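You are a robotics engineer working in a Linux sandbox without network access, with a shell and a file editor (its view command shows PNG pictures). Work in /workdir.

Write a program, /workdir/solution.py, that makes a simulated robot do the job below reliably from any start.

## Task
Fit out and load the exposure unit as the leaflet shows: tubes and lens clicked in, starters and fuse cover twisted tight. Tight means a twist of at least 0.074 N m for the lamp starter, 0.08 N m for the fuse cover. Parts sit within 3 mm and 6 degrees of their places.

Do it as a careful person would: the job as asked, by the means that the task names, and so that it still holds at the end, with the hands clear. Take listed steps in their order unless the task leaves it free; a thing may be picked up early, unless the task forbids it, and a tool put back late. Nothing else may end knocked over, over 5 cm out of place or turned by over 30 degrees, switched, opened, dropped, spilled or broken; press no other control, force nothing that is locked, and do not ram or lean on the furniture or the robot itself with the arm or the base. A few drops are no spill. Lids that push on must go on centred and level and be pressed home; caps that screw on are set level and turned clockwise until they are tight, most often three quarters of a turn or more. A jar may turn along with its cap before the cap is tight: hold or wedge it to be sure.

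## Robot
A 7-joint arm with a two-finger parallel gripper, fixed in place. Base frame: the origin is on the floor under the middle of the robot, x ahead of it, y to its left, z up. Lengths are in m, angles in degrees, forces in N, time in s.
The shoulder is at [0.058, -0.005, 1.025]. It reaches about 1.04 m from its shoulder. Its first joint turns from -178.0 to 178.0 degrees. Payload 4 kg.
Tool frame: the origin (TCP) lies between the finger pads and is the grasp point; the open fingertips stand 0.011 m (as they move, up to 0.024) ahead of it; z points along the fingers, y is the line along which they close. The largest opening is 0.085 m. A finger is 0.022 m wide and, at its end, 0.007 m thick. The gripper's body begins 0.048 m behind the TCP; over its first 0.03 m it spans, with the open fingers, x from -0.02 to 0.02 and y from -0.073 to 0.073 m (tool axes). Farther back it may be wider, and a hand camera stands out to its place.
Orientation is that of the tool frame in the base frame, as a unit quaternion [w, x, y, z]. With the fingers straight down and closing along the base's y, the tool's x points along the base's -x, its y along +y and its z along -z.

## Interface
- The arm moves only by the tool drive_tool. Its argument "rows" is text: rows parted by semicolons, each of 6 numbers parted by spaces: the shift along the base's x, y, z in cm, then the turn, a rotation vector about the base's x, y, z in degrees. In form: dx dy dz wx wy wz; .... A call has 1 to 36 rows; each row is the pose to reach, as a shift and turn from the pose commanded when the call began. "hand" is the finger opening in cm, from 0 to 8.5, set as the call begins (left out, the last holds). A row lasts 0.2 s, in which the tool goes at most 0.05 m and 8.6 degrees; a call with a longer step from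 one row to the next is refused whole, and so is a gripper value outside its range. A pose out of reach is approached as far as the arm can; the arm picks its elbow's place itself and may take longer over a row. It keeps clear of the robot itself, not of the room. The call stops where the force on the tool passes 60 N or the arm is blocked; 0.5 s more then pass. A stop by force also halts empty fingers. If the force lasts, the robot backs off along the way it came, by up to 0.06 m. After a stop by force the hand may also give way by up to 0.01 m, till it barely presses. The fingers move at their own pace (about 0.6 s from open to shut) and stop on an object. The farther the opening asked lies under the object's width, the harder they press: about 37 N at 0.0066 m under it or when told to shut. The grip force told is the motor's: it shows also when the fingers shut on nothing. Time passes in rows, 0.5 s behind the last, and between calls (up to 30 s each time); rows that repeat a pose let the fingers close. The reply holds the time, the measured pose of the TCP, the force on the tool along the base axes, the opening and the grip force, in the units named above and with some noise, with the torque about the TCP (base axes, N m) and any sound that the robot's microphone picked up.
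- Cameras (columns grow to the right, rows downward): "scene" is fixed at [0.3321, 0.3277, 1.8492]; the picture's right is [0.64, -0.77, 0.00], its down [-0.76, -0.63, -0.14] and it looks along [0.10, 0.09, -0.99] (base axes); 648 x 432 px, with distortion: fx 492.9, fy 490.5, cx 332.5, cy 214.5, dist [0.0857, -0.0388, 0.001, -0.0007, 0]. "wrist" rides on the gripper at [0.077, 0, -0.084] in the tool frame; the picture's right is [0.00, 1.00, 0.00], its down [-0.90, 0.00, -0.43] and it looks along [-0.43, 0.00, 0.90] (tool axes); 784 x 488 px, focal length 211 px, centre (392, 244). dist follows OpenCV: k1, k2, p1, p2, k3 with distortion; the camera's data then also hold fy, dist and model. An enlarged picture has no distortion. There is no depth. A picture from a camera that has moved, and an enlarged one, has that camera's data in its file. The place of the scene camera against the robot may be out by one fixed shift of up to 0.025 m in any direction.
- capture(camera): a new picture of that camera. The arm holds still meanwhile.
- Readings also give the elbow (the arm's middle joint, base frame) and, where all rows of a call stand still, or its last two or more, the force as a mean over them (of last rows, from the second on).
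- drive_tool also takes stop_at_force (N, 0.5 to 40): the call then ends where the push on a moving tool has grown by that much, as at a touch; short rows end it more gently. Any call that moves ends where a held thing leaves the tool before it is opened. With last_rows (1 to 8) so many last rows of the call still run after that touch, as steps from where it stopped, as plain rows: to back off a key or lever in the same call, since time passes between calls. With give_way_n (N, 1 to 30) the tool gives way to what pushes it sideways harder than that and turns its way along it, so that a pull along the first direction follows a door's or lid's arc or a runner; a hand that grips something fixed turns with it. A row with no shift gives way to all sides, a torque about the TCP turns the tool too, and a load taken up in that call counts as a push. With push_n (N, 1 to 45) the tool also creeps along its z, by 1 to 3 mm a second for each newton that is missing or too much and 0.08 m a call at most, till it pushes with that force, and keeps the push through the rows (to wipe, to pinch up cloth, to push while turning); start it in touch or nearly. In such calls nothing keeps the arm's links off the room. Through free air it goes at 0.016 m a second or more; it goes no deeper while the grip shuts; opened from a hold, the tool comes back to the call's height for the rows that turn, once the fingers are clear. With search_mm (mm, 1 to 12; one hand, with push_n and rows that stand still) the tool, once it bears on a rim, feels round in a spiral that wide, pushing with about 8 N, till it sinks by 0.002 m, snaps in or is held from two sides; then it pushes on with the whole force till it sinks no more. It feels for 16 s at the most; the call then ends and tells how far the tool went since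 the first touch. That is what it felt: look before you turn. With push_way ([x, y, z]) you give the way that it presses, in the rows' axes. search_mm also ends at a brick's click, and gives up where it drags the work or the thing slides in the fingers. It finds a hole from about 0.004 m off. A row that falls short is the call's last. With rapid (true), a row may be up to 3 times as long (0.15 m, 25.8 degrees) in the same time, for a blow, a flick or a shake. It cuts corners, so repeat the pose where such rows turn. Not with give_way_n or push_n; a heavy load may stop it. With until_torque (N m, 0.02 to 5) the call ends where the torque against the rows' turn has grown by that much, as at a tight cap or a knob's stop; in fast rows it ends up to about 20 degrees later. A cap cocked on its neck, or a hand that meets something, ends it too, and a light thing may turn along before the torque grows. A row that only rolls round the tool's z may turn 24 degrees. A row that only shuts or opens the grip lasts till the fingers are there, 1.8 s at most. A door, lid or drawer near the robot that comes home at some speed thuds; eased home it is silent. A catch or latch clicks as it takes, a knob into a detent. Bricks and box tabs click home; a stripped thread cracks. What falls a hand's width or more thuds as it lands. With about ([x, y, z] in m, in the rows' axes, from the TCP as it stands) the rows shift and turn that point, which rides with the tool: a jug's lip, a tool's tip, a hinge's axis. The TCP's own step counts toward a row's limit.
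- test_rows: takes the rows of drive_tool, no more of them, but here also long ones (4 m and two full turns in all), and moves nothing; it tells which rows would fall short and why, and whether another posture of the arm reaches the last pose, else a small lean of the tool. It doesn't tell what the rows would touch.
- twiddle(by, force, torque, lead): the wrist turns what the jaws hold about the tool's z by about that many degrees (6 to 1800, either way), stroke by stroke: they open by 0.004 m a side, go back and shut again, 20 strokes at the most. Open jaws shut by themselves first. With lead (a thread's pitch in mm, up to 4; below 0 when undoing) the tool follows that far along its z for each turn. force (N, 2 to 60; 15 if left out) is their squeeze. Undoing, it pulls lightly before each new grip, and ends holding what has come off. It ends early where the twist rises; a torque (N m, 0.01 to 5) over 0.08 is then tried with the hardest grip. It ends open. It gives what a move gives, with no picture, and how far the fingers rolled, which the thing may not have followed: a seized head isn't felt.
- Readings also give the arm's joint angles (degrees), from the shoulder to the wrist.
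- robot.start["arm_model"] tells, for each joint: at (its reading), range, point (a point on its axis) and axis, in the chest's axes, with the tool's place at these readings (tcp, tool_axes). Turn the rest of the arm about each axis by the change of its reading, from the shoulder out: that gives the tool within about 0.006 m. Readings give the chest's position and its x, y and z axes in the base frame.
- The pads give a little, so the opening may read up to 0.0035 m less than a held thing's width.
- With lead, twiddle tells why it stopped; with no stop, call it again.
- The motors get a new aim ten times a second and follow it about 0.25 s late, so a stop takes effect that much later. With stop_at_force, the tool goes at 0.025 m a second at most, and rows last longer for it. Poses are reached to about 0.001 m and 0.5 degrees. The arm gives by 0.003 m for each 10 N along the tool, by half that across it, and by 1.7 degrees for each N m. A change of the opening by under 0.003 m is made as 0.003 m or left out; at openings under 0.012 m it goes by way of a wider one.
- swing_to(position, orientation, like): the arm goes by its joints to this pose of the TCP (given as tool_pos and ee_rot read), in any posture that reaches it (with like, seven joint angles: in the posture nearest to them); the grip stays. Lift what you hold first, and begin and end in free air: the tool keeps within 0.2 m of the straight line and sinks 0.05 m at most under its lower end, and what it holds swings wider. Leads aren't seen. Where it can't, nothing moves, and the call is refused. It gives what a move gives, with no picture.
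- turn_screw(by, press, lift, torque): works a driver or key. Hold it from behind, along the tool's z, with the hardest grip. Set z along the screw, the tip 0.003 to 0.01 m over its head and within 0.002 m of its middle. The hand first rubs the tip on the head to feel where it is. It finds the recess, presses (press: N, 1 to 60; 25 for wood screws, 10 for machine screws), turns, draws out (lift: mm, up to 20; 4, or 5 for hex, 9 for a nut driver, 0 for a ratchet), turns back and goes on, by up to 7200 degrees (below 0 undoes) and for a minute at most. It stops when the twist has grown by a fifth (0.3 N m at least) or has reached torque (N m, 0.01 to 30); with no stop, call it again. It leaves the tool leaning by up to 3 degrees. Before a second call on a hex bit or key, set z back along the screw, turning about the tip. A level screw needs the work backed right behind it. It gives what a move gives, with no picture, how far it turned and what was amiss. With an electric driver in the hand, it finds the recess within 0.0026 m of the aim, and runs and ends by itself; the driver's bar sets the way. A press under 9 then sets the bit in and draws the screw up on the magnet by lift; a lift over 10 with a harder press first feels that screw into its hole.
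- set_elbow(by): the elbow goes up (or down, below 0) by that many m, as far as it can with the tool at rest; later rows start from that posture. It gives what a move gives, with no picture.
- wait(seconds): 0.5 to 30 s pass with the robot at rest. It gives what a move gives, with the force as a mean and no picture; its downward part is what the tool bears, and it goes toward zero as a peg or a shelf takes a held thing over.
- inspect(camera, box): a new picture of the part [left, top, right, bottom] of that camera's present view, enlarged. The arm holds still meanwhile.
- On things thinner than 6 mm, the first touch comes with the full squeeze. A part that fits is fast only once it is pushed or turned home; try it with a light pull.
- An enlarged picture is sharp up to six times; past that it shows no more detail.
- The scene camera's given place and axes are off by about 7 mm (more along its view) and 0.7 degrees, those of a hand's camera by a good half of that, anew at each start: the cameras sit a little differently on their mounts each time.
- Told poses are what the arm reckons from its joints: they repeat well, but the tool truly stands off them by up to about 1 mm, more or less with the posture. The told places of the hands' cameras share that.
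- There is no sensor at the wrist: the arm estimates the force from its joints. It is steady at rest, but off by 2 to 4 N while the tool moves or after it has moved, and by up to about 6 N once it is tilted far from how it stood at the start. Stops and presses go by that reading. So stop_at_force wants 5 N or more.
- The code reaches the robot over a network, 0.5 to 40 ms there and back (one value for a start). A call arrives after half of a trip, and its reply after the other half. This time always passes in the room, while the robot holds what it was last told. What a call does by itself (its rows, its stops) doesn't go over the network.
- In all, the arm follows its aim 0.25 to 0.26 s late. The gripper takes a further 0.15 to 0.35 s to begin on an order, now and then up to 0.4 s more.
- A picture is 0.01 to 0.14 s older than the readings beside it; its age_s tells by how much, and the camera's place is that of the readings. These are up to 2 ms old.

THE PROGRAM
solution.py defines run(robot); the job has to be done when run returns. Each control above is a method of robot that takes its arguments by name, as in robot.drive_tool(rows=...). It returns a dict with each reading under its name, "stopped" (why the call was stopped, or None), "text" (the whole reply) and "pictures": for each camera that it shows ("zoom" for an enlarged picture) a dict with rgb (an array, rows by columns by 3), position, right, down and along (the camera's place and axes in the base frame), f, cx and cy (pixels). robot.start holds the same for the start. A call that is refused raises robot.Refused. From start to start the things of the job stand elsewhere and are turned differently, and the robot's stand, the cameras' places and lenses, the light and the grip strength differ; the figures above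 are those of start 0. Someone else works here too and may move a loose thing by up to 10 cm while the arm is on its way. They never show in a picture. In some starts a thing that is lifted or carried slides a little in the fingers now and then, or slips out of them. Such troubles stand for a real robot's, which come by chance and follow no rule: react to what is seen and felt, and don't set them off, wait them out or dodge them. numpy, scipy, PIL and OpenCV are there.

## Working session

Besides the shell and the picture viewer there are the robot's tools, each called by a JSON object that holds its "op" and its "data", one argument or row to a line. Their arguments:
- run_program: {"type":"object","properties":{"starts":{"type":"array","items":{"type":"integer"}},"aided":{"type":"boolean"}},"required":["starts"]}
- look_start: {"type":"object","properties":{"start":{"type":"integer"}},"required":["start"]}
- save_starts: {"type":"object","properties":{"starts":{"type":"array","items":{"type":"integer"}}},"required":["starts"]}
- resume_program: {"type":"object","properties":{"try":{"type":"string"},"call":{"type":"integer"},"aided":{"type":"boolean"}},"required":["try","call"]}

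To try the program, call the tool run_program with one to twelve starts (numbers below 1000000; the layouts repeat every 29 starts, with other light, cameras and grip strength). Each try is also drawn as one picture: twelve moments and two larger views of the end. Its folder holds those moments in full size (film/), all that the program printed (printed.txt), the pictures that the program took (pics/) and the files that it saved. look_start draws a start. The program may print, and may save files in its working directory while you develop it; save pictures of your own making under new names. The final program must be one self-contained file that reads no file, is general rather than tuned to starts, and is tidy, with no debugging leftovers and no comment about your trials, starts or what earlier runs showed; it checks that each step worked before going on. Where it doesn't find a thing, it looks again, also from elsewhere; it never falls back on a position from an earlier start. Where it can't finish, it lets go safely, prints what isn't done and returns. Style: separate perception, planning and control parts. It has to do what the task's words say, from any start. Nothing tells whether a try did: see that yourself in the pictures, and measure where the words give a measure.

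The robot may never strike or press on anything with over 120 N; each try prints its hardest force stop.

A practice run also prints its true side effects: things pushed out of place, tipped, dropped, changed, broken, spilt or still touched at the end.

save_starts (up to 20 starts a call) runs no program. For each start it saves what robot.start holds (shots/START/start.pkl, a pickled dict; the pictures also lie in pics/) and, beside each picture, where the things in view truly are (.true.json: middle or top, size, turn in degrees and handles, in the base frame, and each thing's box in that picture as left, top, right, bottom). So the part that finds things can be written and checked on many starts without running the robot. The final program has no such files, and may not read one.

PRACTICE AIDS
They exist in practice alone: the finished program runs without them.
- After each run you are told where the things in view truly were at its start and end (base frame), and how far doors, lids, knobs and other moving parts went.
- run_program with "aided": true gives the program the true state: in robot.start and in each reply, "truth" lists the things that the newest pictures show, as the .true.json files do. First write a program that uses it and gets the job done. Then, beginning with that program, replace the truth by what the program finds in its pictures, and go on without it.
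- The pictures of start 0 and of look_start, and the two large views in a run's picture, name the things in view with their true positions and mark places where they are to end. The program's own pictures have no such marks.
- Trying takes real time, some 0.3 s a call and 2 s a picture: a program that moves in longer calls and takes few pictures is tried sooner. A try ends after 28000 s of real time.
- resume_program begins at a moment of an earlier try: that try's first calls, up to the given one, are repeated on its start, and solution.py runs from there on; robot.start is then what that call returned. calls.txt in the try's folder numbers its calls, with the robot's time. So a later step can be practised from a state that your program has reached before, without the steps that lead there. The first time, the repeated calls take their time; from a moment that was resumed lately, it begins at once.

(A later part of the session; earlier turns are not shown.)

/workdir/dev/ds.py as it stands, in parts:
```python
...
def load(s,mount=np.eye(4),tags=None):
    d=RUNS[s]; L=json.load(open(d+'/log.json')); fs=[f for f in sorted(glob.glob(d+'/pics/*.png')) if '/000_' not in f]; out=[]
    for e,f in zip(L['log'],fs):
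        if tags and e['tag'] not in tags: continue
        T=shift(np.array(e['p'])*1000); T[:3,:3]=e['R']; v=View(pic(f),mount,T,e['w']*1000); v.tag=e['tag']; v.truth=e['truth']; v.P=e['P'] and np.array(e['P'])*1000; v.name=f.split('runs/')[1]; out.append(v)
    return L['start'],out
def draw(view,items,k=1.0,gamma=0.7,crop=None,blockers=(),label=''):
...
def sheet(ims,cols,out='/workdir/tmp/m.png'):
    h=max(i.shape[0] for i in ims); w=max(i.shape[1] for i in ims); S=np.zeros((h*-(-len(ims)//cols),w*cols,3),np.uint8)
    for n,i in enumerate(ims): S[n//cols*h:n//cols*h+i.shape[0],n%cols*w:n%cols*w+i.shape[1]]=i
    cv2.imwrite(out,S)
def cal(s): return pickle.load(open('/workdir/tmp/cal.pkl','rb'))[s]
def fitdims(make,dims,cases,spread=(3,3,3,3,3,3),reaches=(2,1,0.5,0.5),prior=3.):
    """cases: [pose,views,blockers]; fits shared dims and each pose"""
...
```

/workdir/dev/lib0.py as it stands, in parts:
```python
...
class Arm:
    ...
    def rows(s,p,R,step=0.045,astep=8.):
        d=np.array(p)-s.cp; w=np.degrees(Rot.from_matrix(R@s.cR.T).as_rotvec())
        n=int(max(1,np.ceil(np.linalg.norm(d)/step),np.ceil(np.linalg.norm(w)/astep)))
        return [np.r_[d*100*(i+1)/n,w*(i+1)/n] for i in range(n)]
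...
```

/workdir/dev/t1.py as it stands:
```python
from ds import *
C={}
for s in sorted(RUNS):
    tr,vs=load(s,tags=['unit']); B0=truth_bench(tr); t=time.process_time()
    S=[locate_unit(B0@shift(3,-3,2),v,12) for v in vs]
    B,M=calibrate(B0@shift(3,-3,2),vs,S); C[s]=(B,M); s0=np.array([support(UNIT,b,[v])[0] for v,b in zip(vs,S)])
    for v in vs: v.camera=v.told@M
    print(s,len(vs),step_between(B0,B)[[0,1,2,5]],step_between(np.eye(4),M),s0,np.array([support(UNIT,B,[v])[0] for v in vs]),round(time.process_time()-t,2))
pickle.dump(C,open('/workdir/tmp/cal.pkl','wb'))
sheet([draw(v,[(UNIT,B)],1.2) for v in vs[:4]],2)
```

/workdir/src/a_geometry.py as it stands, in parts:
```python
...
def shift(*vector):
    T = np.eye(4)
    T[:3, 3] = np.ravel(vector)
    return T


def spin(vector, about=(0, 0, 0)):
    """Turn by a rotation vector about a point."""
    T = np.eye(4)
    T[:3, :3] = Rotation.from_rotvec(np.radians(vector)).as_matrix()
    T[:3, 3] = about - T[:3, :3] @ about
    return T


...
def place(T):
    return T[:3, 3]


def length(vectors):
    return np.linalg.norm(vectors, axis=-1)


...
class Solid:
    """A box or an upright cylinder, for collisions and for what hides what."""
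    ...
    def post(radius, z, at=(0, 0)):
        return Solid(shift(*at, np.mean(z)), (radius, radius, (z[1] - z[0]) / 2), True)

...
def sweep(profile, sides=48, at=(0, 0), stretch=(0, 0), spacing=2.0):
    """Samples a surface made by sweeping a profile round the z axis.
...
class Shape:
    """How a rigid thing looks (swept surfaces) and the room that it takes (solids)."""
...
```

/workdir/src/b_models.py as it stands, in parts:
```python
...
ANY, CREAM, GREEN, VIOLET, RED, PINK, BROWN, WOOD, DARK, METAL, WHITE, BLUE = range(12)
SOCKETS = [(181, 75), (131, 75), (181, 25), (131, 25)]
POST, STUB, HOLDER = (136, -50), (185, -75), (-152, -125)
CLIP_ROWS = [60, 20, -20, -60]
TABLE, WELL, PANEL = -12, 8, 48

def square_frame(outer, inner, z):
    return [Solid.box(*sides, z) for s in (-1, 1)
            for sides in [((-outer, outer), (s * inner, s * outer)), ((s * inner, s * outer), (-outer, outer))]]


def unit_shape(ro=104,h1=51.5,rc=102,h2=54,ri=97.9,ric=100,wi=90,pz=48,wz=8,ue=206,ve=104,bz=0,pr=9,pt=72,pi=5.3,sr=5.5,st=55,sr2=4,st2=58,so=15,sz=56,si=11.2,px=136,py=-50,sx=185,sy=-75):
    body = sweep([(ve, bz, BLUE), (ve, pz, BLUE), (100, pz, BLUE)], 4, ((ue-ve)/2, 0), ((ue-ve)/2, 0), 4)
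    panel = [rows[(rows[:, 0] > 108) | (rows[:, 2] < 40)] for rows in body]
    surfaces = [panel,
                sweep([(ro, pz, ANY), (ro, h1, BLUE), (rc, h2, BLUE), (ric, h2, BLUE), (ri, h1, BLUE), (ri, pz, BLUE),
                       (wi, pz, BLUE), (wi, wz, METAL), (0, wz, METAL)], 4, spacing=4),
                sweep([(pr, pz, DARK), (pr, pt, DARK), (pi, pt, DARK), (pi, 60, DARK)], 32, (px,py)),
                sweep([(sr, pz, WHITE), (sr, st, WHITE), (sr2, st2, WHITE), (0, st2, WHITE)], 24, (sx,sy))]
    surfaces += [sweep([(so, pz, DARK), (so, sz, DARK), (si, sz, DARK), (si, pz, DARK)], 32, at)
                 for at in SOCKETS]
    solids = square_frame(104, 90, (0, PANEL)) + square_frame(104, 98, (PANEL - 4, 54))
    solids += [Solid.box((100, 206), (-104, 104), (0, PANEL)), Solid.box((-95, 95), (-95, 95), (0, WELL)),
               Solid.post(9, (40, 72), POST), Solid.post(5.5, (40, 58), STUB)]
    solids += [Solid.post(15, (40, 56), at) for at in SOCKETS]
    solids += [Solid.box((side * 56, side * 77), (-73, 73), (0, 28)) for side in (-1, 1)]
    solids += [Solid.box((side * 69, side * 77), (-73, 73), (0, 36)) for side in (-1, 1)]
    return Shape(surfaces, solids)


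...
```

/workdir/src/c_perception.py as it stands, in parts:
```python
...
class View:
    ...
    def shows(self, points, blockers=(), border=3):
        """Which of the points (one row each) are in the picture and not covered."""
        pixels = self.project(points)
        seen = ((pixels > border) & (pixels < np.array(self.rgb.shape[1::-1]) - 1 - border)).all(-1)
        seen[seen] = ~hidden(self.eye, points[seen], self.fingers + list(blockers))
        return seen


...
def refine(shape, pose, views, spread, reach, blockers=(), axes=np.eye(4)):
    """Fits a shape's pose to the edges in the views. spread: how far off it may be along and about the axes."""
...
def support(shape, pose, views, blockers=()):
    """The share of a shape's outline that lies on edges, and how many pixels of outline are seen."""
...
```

View /workdir/tmp/m.png

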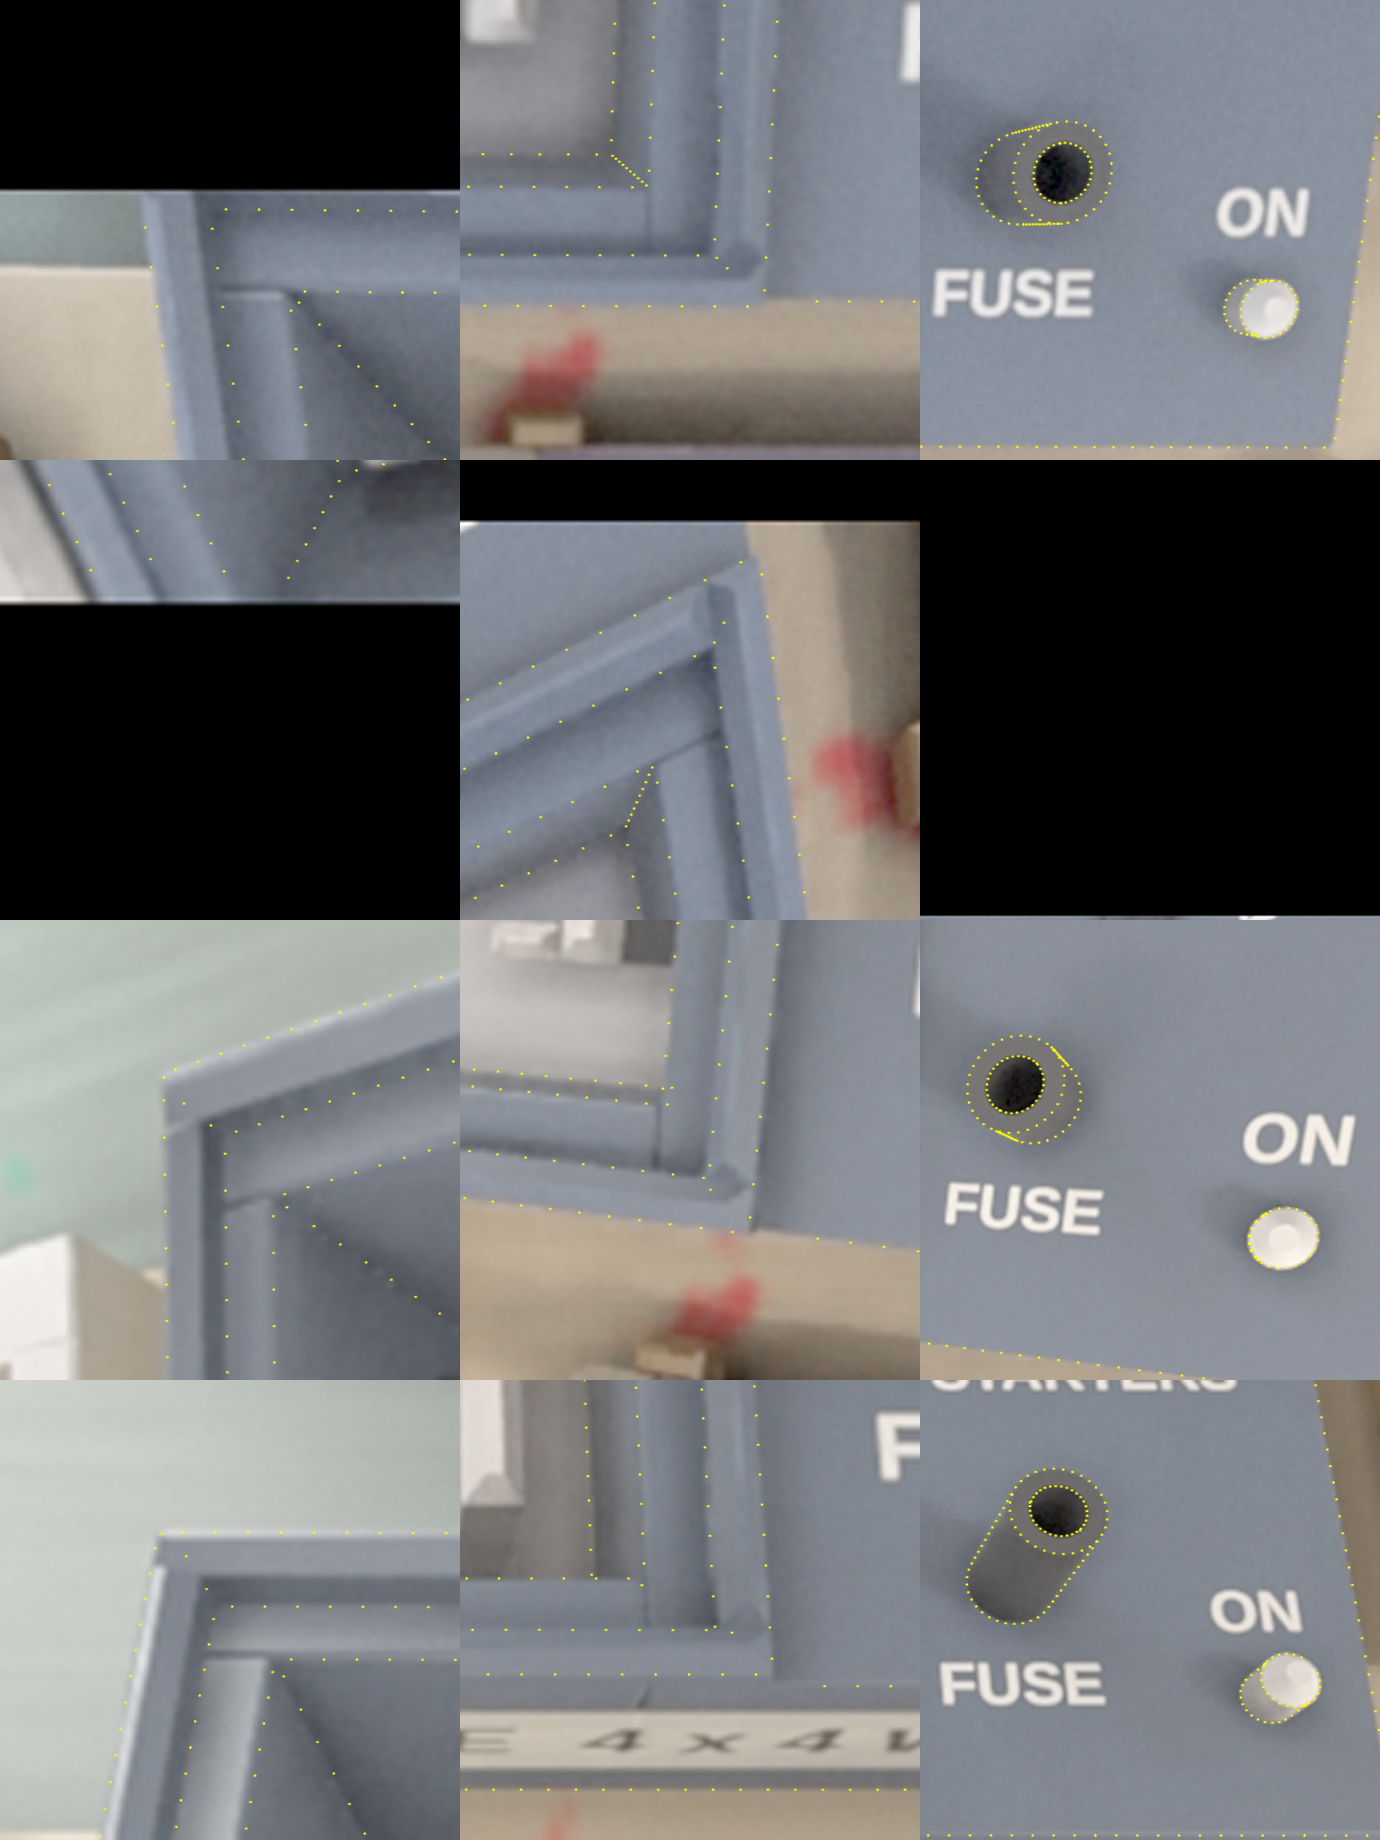

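View /workdir/tmp/m2.png

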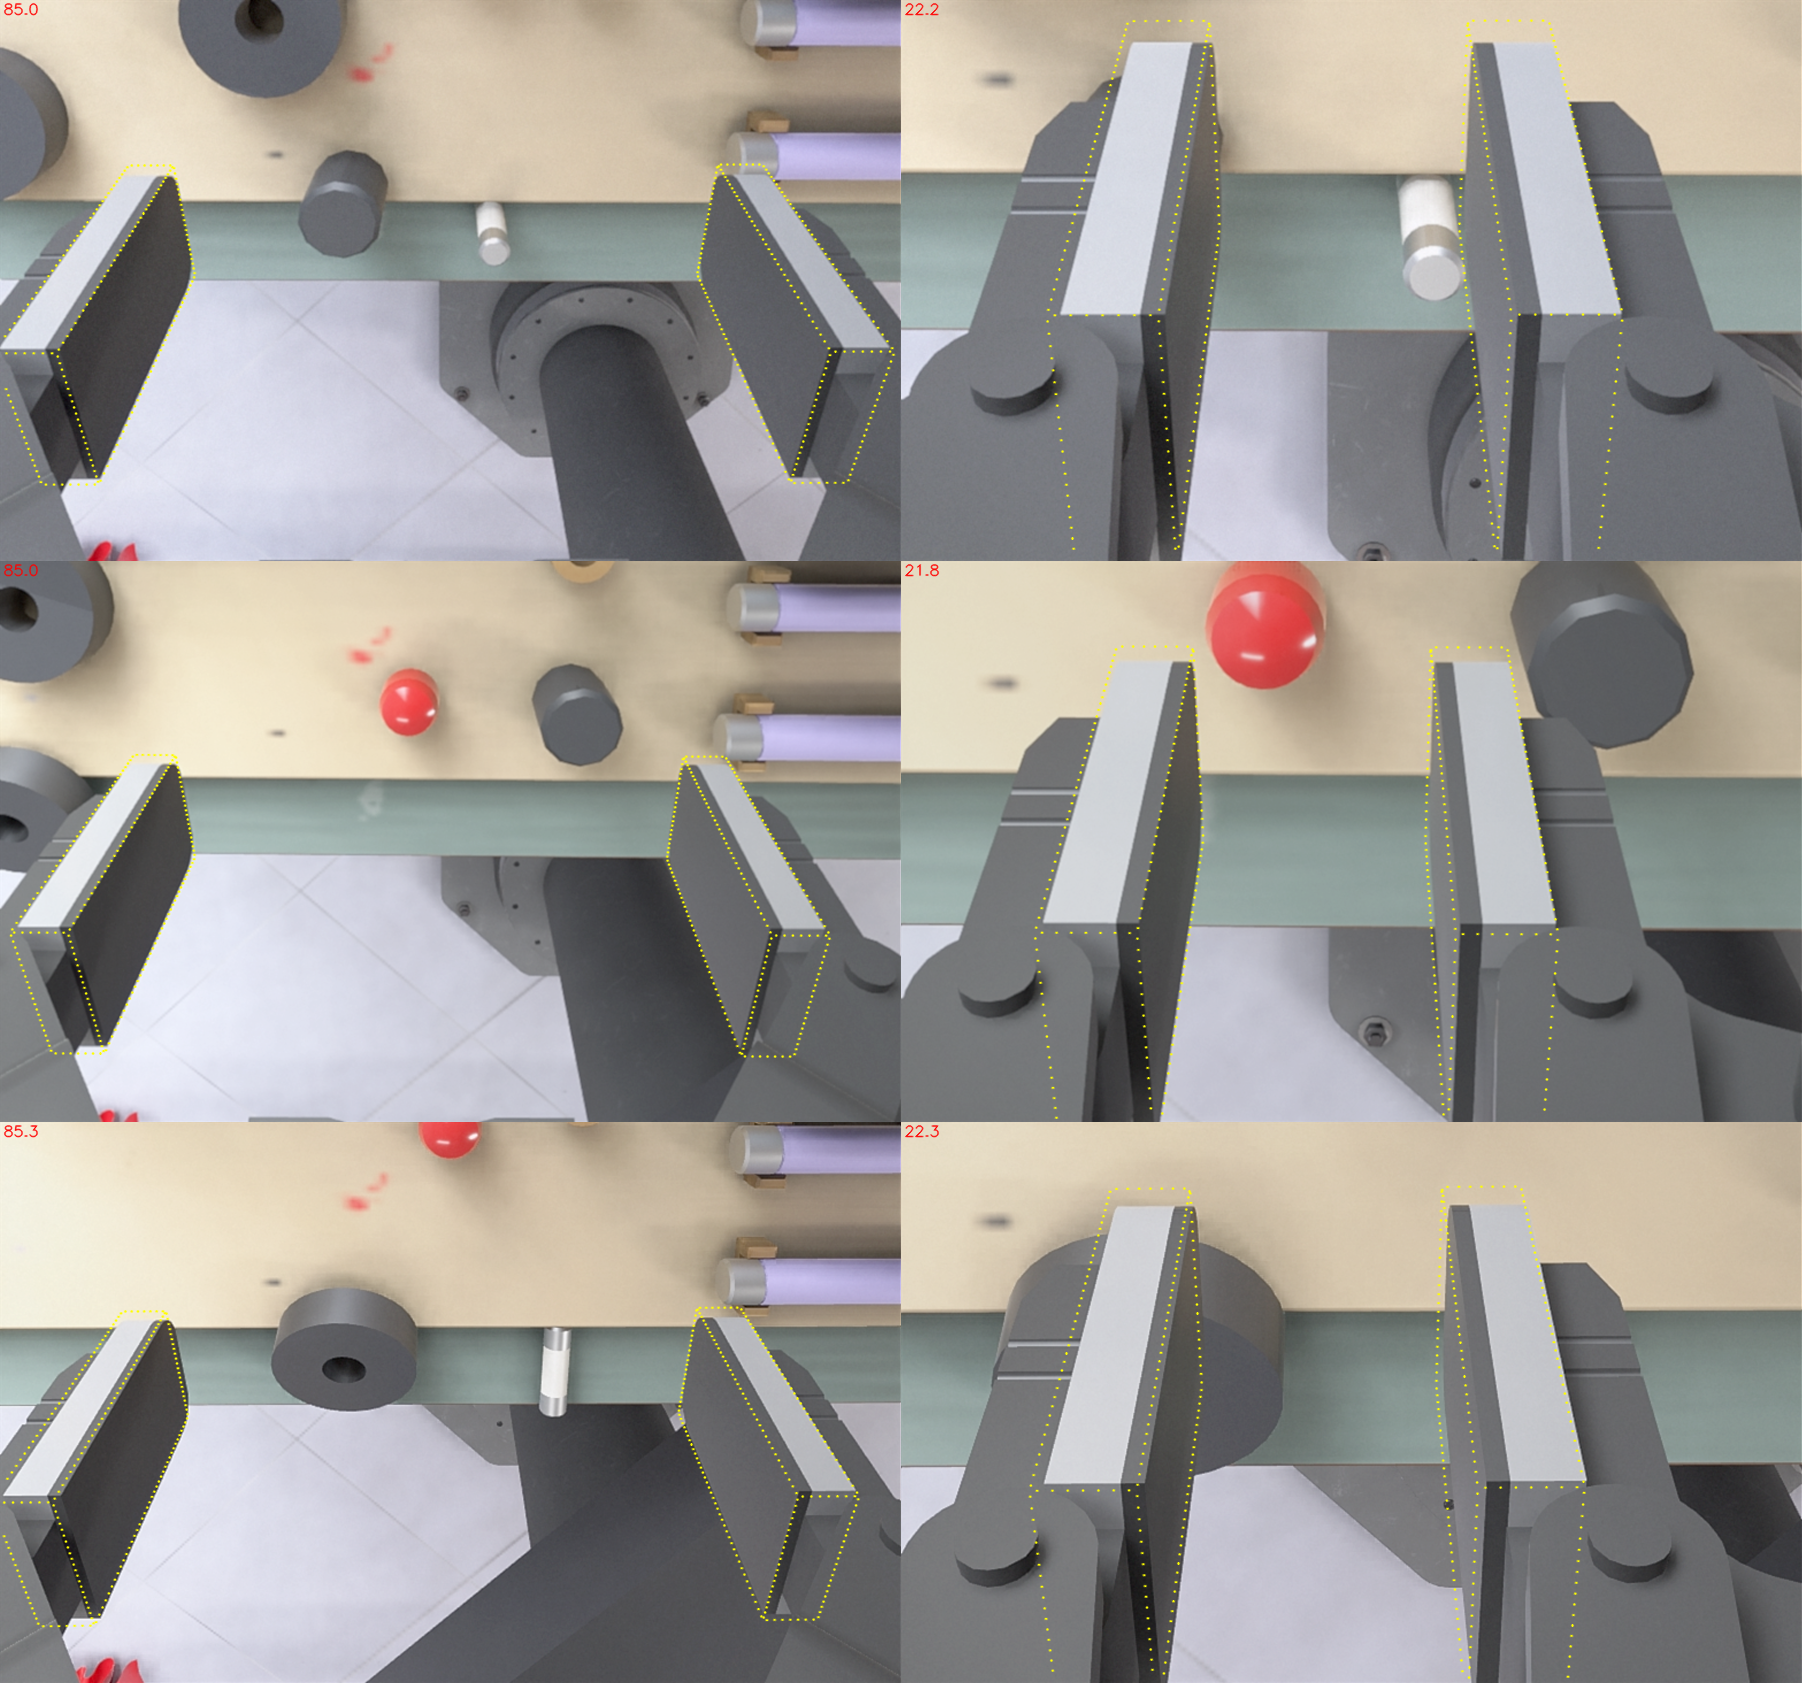

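```bash
cd /workdir && export OMP_NUM_THREADS=1 OPENBLAS_NUM_THREADS=1 && python - <<'E'
p='src/b_models.py'; s=open(p).read()
i=s.index('def unit_shape'); j=s.index('    solids = square_frame(104, 90')
s=s[:i]+'''def unit_shape():
    body = sweep([(104, 2.5, BLUE), (104, PANEL, BLUE), (60, PANEL, BLUE)], 4, (51, 0), (51, 0), 4)
    surfaces = [[rows[(rows[:, 0] > 108) | (rows[:, 2] < 40)] for rows in body],
                sweep([(104, PANEL, ANY), (104, 52, BLUE), (101.3, 54.4, BLUE), (100, 54.4, BLUE), (98.2, 52, BLUE),
                       (98.2, PANEL, BLUE), (90, PANEL, BLUE), (90, WELL, METAL), (0, WELL, METAL)], 4, spacing=4),
                sweep([(9, PANEL, DARK), (9, 72.2, DARK), (5.25, 72.2, DARK), (5.25, 60, DARK)], 32, POST),
                sweep([(5.5, PANEL, WHITE), (5.5, 55.2, WHITE), (0, 55.2, WHITE)], 24, STUB)]
    surfaces += [sweep([(15, PANEL, DARK), (15, 56.2, DARK), (11.25, 56.2, DARK), (11.25, PANEL, DARK)], 32, at)
                 for at in SOCKETS]
'''+s[j:]
s=s.replace("TABLE, WELL, PANEL = -12, 8, 48","TABLE, WELL, PANEL = -12, 7, 48")
open(p,'w').write(s)
E
cd dev && python t1.py | cut -c1-80 && cat >> ds.py <<'E'
def tpose(t):
    """truth -> pose with z along the part's axis"""
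    T=shift(np.array(t['centre'])*1000)@spin(Z*t['yaw'])
    if t['name']=='lamp tube': return T@spin(Y*90)
    return T@spin(X*t['tilt'])
E
cat > t3.py <<'E'
from ds import *
def lathe(pr,n=48,**k): return Shape([sweep(pr,n,**k)],[])
mk={'lamp starter':(lambda r,c,cz,b0,b1,rb,c0,cz0:lathe([(0,-17,CREAM),(r-c0,-17,CREAM),(r,-17+cz0,CREAM),(r,b0,GREEN),(r,b1,CREAM),(r,17-cz,CREAM),(r-c,17,CREAM),(0,17,CREAM)]),dict(r=10.5,c=1,cz=1,b0=3,b1=9,rb=1,c0=1,cz0=1)),
 'lamp tube':(lambda r,rc,h,c,b:lathe([(0,-h,METAL),(rc-c,-h,METAL),(rc,-h+c,METAL),(rc,-b,VIOLET),(r,-b+.3,VIOLET),(r,b-.3,VIOLET),(rc,b,METAL),(rc,h-c,METAL),(rc-c,h,METAL),(0,h,METAL)]),dict(r=7.8,rc=8,h=68,c=.8,b=56)),
 'cartridge fuse':(lambda r,h,c,b:lathe([(0,-h,METAL),(r-c,-h,METAL),(r,-h+c,METAL),(r,-b,WHITE),(r,b,METAL),(r,h-c,METAL),(r-c,h,METAL),(0,h,METAL)]),dict(r=5,h=19,c=.8,b=10)),
 'pilot lens':(lambda r,h0,r1,r2,r3,r4:lathe([(0,-10,RED),(r,-10,RED),(r,h0,RED),(r1,5,RED),(r2,7,RED),(r3,9,RED),(r4,10,RED),(0,10,RED)]),dict(r=10.5,h0=2,r1=9.6,r2=8,r3=5,r4=2)),
 'fuse cover':(lambda r,c,cz,ri:lathe([(ri,0,ANY),(ri,-15,DARK),(r,-15,DARK),(r,15-cz,DARK),(r-c,15,DARK),(0,15,DARK)]),dict(r=13.8,c=1.5,cz=1.5,ri=9.5)),
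 'ring weight':(lambda r,h,ri:lathe([(ri,0,ANY),(ri,-h,DARK),(r,-h,DARK),(r,h,DARK),(ri,h,DARK),(ri,0,ANY)]),dict(r=26,h=8,ri=7.5)),
 'glass top':(lambda o,i,h,pz:lathe([(0,-h,WHITE),(o,-h,WHITE),(o,h,WHITE),(i,h,WHITE),(i,pz,ANY),(0,pz,ANY)],4,spacing=4),dict(o=97,i=83,h=8.5,pz=-5)),
 'coated screen':(lambda o,i,h,pz:lathe([(0,-h,WOOD),(o,-h,WOOD),(o,h,WOOD),(i,h,WOOD),(i,pz,PINK),(0,pz,PINK)],4,spacing=4),dict(o=80,i=62,h=13,pz=-12)),
 'pressure pad':(lambda o,f,t,pr,pt,o2:Shape([sweep([(0,-37,DARK),(o,-37,DARK),(o,f,BROWN),(o2,t,BROWN),(0,t,BROWN)],4,spacing=4),sweep([(pr,t,METAL),(pr,pt,METAL),(2,37,METAL),(0,37,METAL)],24)],[Solid.box((-59,59),(-59,59),(-37,-13)),Solid.post(6,(-20,33))]),dict(o=59,f=-17,t=-11,pr=6,pt=33,o2=59))}
ims=[]
data={s:load(s,cal(s)[1]) for s in (0,3,4,5,8,14,19)}
for name in sys.argv[1:] or mk:
    f,d=mk[name]; sh=f(**d); cases=[]; meta=[]
    for s,(tr,vs) in data.items():
        for v in vs:
            if v.tag!=name: continue
            t=min([t for t in v.truth if t['name']==name],key=lambda t:length(np.array(t['centre'])*1000-v.P))
            if t['tilt'] not in (0,90) and name!='lamp tube': continue
            T=tpose(t); sv=[w for w in vs if w.tag=='survey' and w.shows(place(T)[None],border=30)[0]]
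            T=refine(sh,T,[v]+sv[:2],(2,2,2,2,2,2),2); cases.append([T,[v]+sv[:2],()]); meta.append((s,t))
    print(name,len(cases)); sh=fitdims(f,d,cases,spread=(1,1,1,1,1,1),reaches=(2,1,.6,.4,.4) if name not in('glass top','pressure pad') else (5,3,1.5,1,.5),prior=1.5)
    print('  z above bench',np.array([c[0][2,3]-cal(s)[0][2,3] for c,(s,t) in zip(cases,meta)]),'\n  err',np.array([length((place(c[0])-np.array(t['centre'])*1000)[:2]) for c,(s,t) in zip(cases,meta)]))
    for c in cases[:2]: ims.append(draw(c[1][0],[(sh,c[0])],470,0.7,(place(c[0]),sh.radius*1.1)))
sheet(ims,4)
E
time python t3.py
```

```text
0 6 [ 0.23  0.22 -0.34 -0.06] [ 0.76  3.84  0.35 -0.22  0.15  0.01] [0.81 0.8  0
1 6 [-1.02  0.03 -1.2   0.14] [-2.48 -0.42  6.63  0.07 -0.03  0.3 ] [0.85 0.83 0
2 5 [-0.8   0.23 -0.57  0.13] [ 6.71 -0.07  5.95 -0.13  0.15 -0.3 ] [0.84 0.82 0
3 6 [-0.39 -0.7  -1.1  -0.18] [ 3.42 -0.65 -7.92  0.55 -0.04  0.07] [0.77 0.72 0
4 6 [-0.24 -0.16 -1.08 -0.05] [ 5.18  2.38  0.63  0.24  0.06 -0.01] [0.84 0.87 0
5 6 [-0.09 -0.38 -1.58 -0.01] [-2.85  2.99  4.39 -0.47 -0.06 -0.25] [0.86 0.88 0
6 6 [ 0.42 -0.1  -1.39 -0.09] [ 1.93  0.9  -2.28 -0.14 -0.21 -0.08] [0.75 0.77 0
7 5 [-0.36 -0.85 -0.36 -0.14] [-0.33 -3.08  0.73  0.21  0.05 -0.06] [0.83 0.83 0
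8 5 [-0.07  0.04 -0.88 -0.08] [ 2.26 -0.72 -3.02 -0.43  0.26  0.29] [0.85 0.86 0
11 6 [-0.07 -0.   -1.31 -0.45] [ 0.26 -1.49  0.34  0.21 -0.53  0.09] [0.83 0.8  
14 5 [-0.54 -0.44 -0.96 -0.04] [ 3.21  1.62 -4.51 -0.46  0.35 -0.07] [0.88 0.86 
17 6 [-1.08  0.83 -0.8   0.08] [ 3.84 -2.76  0.04 -0.09  0.18 -0.1 ] [0.84 0.85 
19 6 [-0.08 -0.24 -0.96 -0.02] [-1.62 -0.67 -4.93  0.32  0.15 -0.27] [0.79 0.8  
21 6 [-0.12  0.25 -0.51 -0.02] [-3.13  0.17 -4.85 -0.06 -0.08 -0.53] [0.75 0.78 
lamp starter 22
{'r': 10.77, 'c': 1.34, 'cz': 1.29, 'b0': 2.91, 'b1': 9.77, 'rb': 1.0, 'c0': 1.04, 'cz0': 1.23} support [0.65 0.63 0.95 0.94 0.65 0.93 0.63 0.63 0.95 0.95 0.63 0.66 0.92 0.66 0.65 0.93 0.65 0.65 0.1  0.63 0.95 0.91]
  z above bench [11.09 11.03 11.55  5.84 10.43 10.59 11.15 10.78 10.95 10.9  11.41 -0.98 11.08 11.17 10.44 11.35 11.05 10.79  9.48  9.67 10.8  10.61] 
  err [0.29 0.63 0.24 0.64 0.78 0.55 0.46 0.77 0.82 0.88 0.68 0.54 0.71 0.51 0.57 0.79 0.96 0.18 0.96 0.56 0.33 0.28]
lamp tube 6
{'r': 7.95, 'rc': 7.8, 'h': 67.58, 'c': 0.21, 'b': 55.65} support [0.92 0.89 0.92 0.94 0.92 0.9 ]
  z above bench [12.15 -4.   11.87 11.51 12.48 10.67] 
  err [0.83 0.9  0.32 0.76 0.42 0.56]
cartridge fuse 6
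{'r': 5.11, 'h': 18.76, 'c': 0.55, 'b': 10.18} support [0.84 0.77 0.88 0.89 0.86 0.84]
  z above bench [ 9.14 22.27 21.48  7.4  21.73 -5.3 ] 
  err [1.42 1.8  1.67 0.44 1.5  0.53]
pilot lens 5
{'r': 10.46, 'h0': 1.63, 'r1': 9.27, 'r2': 8.83, 'r3': 5.16, 'r4': 1.24} support [0.89 0.88 0.96 0.89 0.91]
  z above bench [ 9.46  9.18  0.45 10.1  11.61] 
  err [1.28 0.85 1.32 0.46 0.37]
fuse cover 6
{'r': 13.55, 'c': 0.22, 'cz': 0.69, 'ri': 9.48} support [0.7  0.74 0.74 0.7  0.89 0.72]
  z above bench [13.98 13.28 13.45 13.84 -1.7  12.86] 
  err [0.64 0.97 1.09 0.63 0.65 0.34]
ring weight 9
{'r': 25.93, 'h': 7.94, 'ri': 7.84} support [0.92 0.92 0.92 0.94 0.93 0.93 0.92 0.94 0.96]
  z above bench [8.48 8.54 8.2  8.98 8.59 8.74 8.41 8.64 8.83] 
  err [0.45 0.53 0.78 0.98 1.04 0.44 0.42 1.06 1.07]
glass top 7Traceback (most recent call last):
  File "/workdir/dev/t3.py", line 23, in <module>
    print(name,len(cases)); sh=fitdims(f,d,cases,spread=(1,1,1,1,1,1),reaches=(2,1,.6,.4,.4) if name not in('glass top','pressure pad') else (5,3,1.5,1,.5),prior=1.5)
                               ~~~~~~~^^^^^^^^^^^^^^^^^^^^^^^^^^^^^^^^^^^^^^^^^^^^^^^^^^^^^^^^^^^^^^^^^^^^^^^^^^^^^^^^^^^^^^^^^^^^^^^^^^^^^^^^^^^^^^^^^^^^^^^^^^^^^^^^
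  File "/workdir/dev/ds.py", line 46, in fitdims
    else: raise Exception(keys[k])
          ^^^^^^^^^^^^^^^^^^^^^^^^
Exception: o

real	0m21.812s
user	0m19.880s
sys	0m1.717s
```

View /workdir/tmp/m.png

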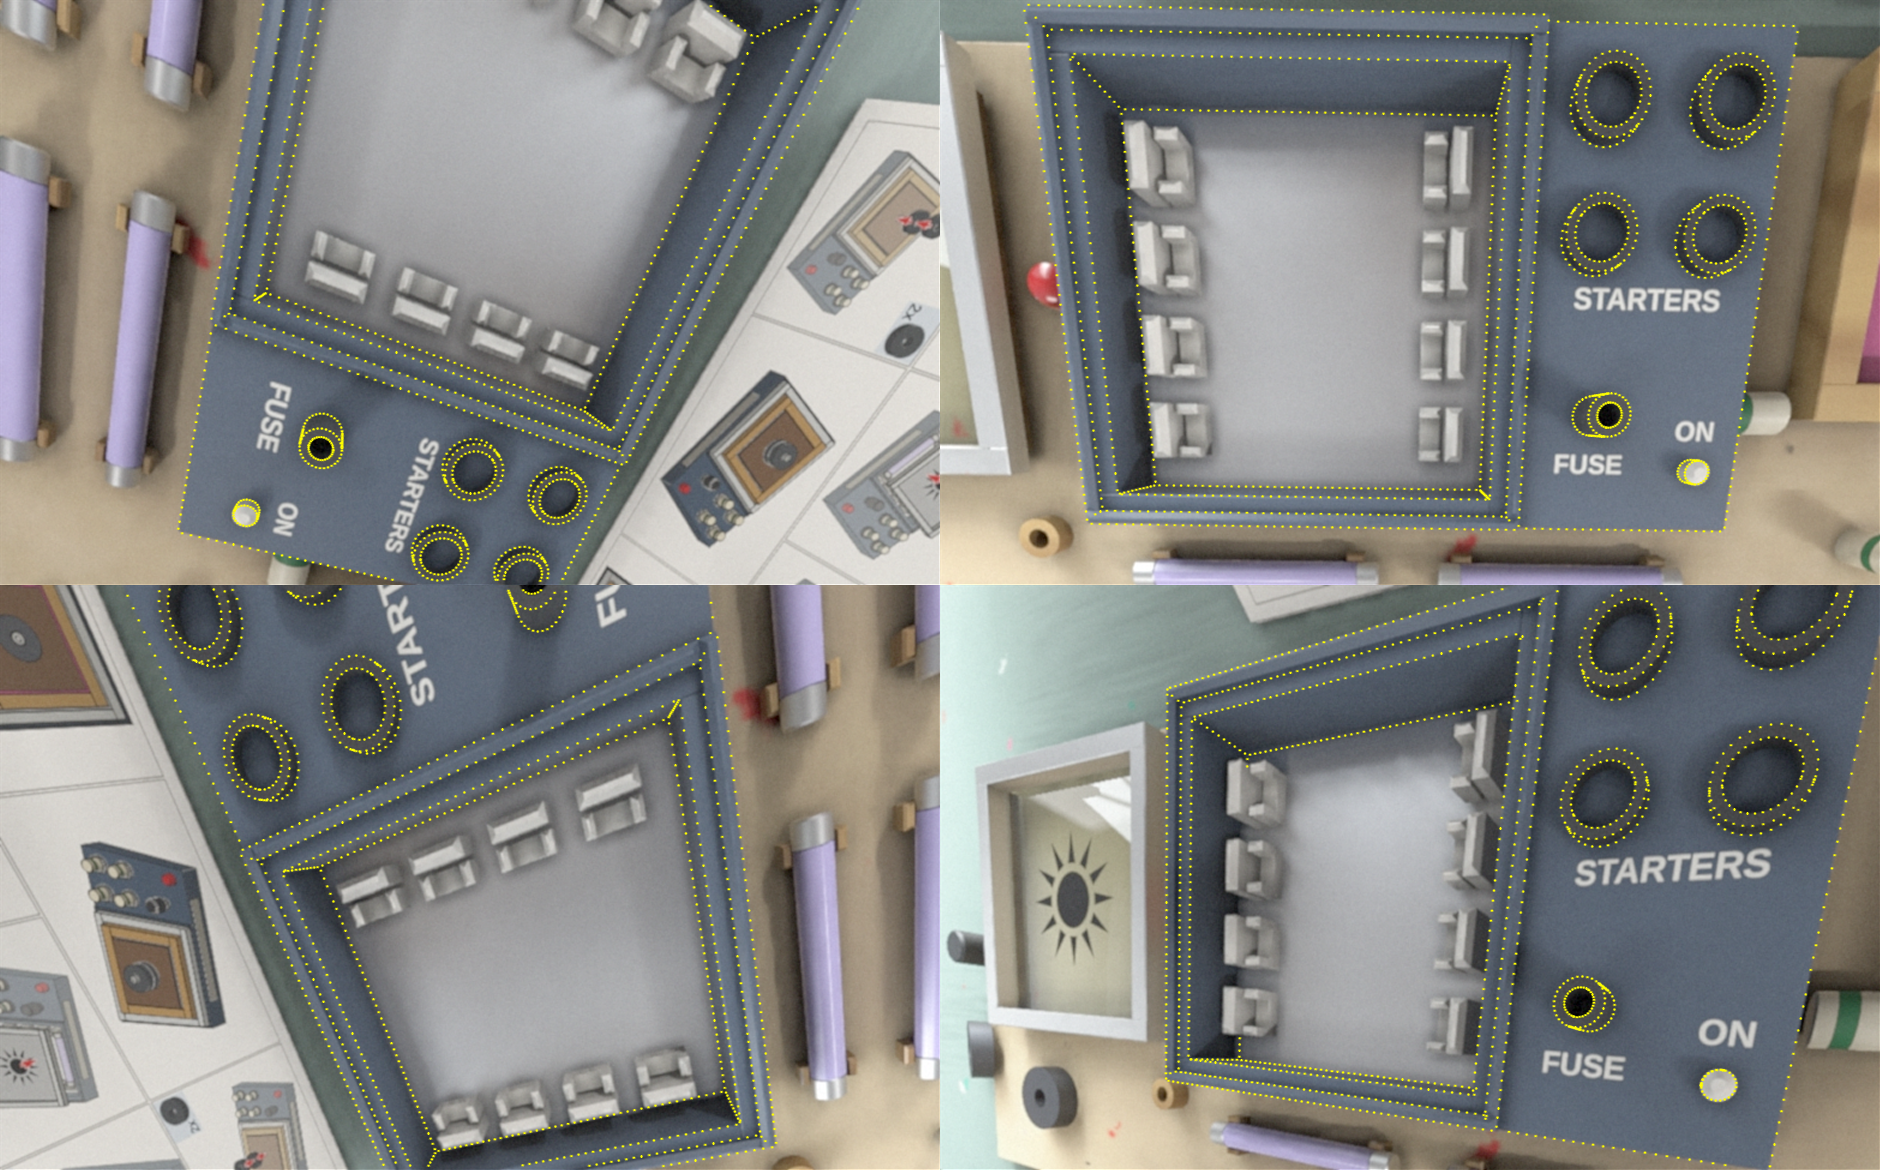

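```bash
cd /workdir/dev && export OMP_NUM_THREADS=1 OPENBLAS_NUM_THREADS=1 && sed -i 's/spacing=4/spacing=4.137/g' t3.py && python - <<'E'
s=open('t3.py').read()
s=s.replace("            T=refine(sh,T,[v]+sv[:2],(2,2,2,2,2,2),2); cases","            T=max([refine(sh,A,[v]+sv[:2],(2,2,2,2,2,2),2) for A in ([T,T@spin(X*180)] if t['tilt']==90 else [T])],key=lambda A:support(sh,A,[v])[0]); cases")
open('t3.py','w').write(s)
E
time python t3.py
```

```text
lamp starter 22
{'r': 10.77, 'c': 0.95, 'cz': 1.03, 'b0': 3.09, 'b1': 9.94, 'rb': 1.0, 'c0': 1.41, 'cz0': 1.51} support [0.95 0.95 0.95 0.94 0.95 0.93 0.94 0.94 0.95 0.96 0.91 0.96 0.92 0.97 0.96 0.93 0.96 0.97 0.09 0.93 0.96 0.92]
  z above bench [11.03 11.04 11.45  5.49 10.75 10.46 10.95 10.68 10.87 10.91 11.3  -0.87 10.94 11.15 10.86 11.26 11.29 10.93  9.19 10.34 10.74 10.72] 
  err [0.28 0.59 0.14 0.65 0.65 0.52 0.39 0.79 0.67 0.8  0.63 0.45 0.6  0.61 0.61 0.67 0.88 0.2  1.01 0.67 0.33 0.29]
lamp tube 6
{'r': 7.95, 'rc': 7.8, 'h': 67.58, 'c': 0.21, 'b': 55.65} support [0.92 0.89 0.92 0.94 0.92 0.9 ]
  z above bench [12.15 -4.   11.87 11.51 12.48 10.67] 
  err [0.83 0.9  0.32 0.76 0.42 0.56]
cartridge fuse 6
{'r': 5.11, 'h': 18.76, 'c': 0.55, 'b': 10.18} support [0.84 0.77 0.88 0.89 0.86 0.84]
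  z above bench [ 9.14 22.27 21.48  7.4  21.73 -5.3 ] 
  err [1.42 1.8  1.67 0.44 1.5  0.53]
pilot lens 5
{'r': 10.46, 'h0': 1.63, 'r1': 9.27, 'r2': 8.83, 'r3': 5.16, 'r4': 1.24} support [0.89 0.88 0.96 0.89 0.91]
  z above bench [ 9.46  9.18  0.45 10.1  11.61] 
  err [1.28 0.85 1.32 0.46 0.37]
fuse cover 6
{'r': 13.55, 'c': 0.22, 'cz': 0.69, 'ri': 9.48} support [0.7  0.74 0.74 0.7  0.89 0.72]
  z above bench [13.98 13.28 13.45 13.84 -1.7  12.86] 
  err [0.64 0.97 1.09 0.63 0.65 0.34]
ring weight 9
{'r': 25.93, 'h': 7.94, 'ri': 7.84} support [0.92 0.92 0.92 0.94 0.93 0.93 0.92 0.94 0.96]
  z above bench [8.48 8.54 8.2  8.98 8.59 8.74 8.41 8.64 8.83] 
  err [0.45 0.53 0.78 0.98 1.04 0.44 0.42 1.06 1.07]
glass top 7
{'o': 97.14, 'i': 83.14, 'h': 8.18, 'pz': -7.34} support [0.81 0.85 0.85 0.83 0.85 0.81 0.81]
  z above bench [16.1  15.43 16.01 15.9  16.11 15.37 16.62] 
  err [1.36 0.85 1.53 1.22 1.14 0.21 0.69]
coated screen 7
{'o': 79.88, 'i': 61.92, 'h': 12.22, 'pz': -10.39} support [0.79 0.8  0.82 0.8  0.88 0.82 0.78]
  z above bench [13.63 13.3  13.69 13.66 13.77 13.11 13.45] 
  err [0.39 0.64 0.63 1.18 0.61 0.16 0.57]
pressure pad 6
{'o': 58.62, 'f': -17.87, 't': -11.38, 'pr': 6.96, 'pt': 32.65, 'o2': 59.01} support [0.84 0.86 0.87 0.9  0.95 0.83]
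  z above bench [39.29 39.4  39.35 39.81 39.69 38.6 ] 
  err [0.43 0.35 1.17 0.33 0.34 0.85]
real	0m28.751s
user	0m26.891s
sys	0m1.803s
```

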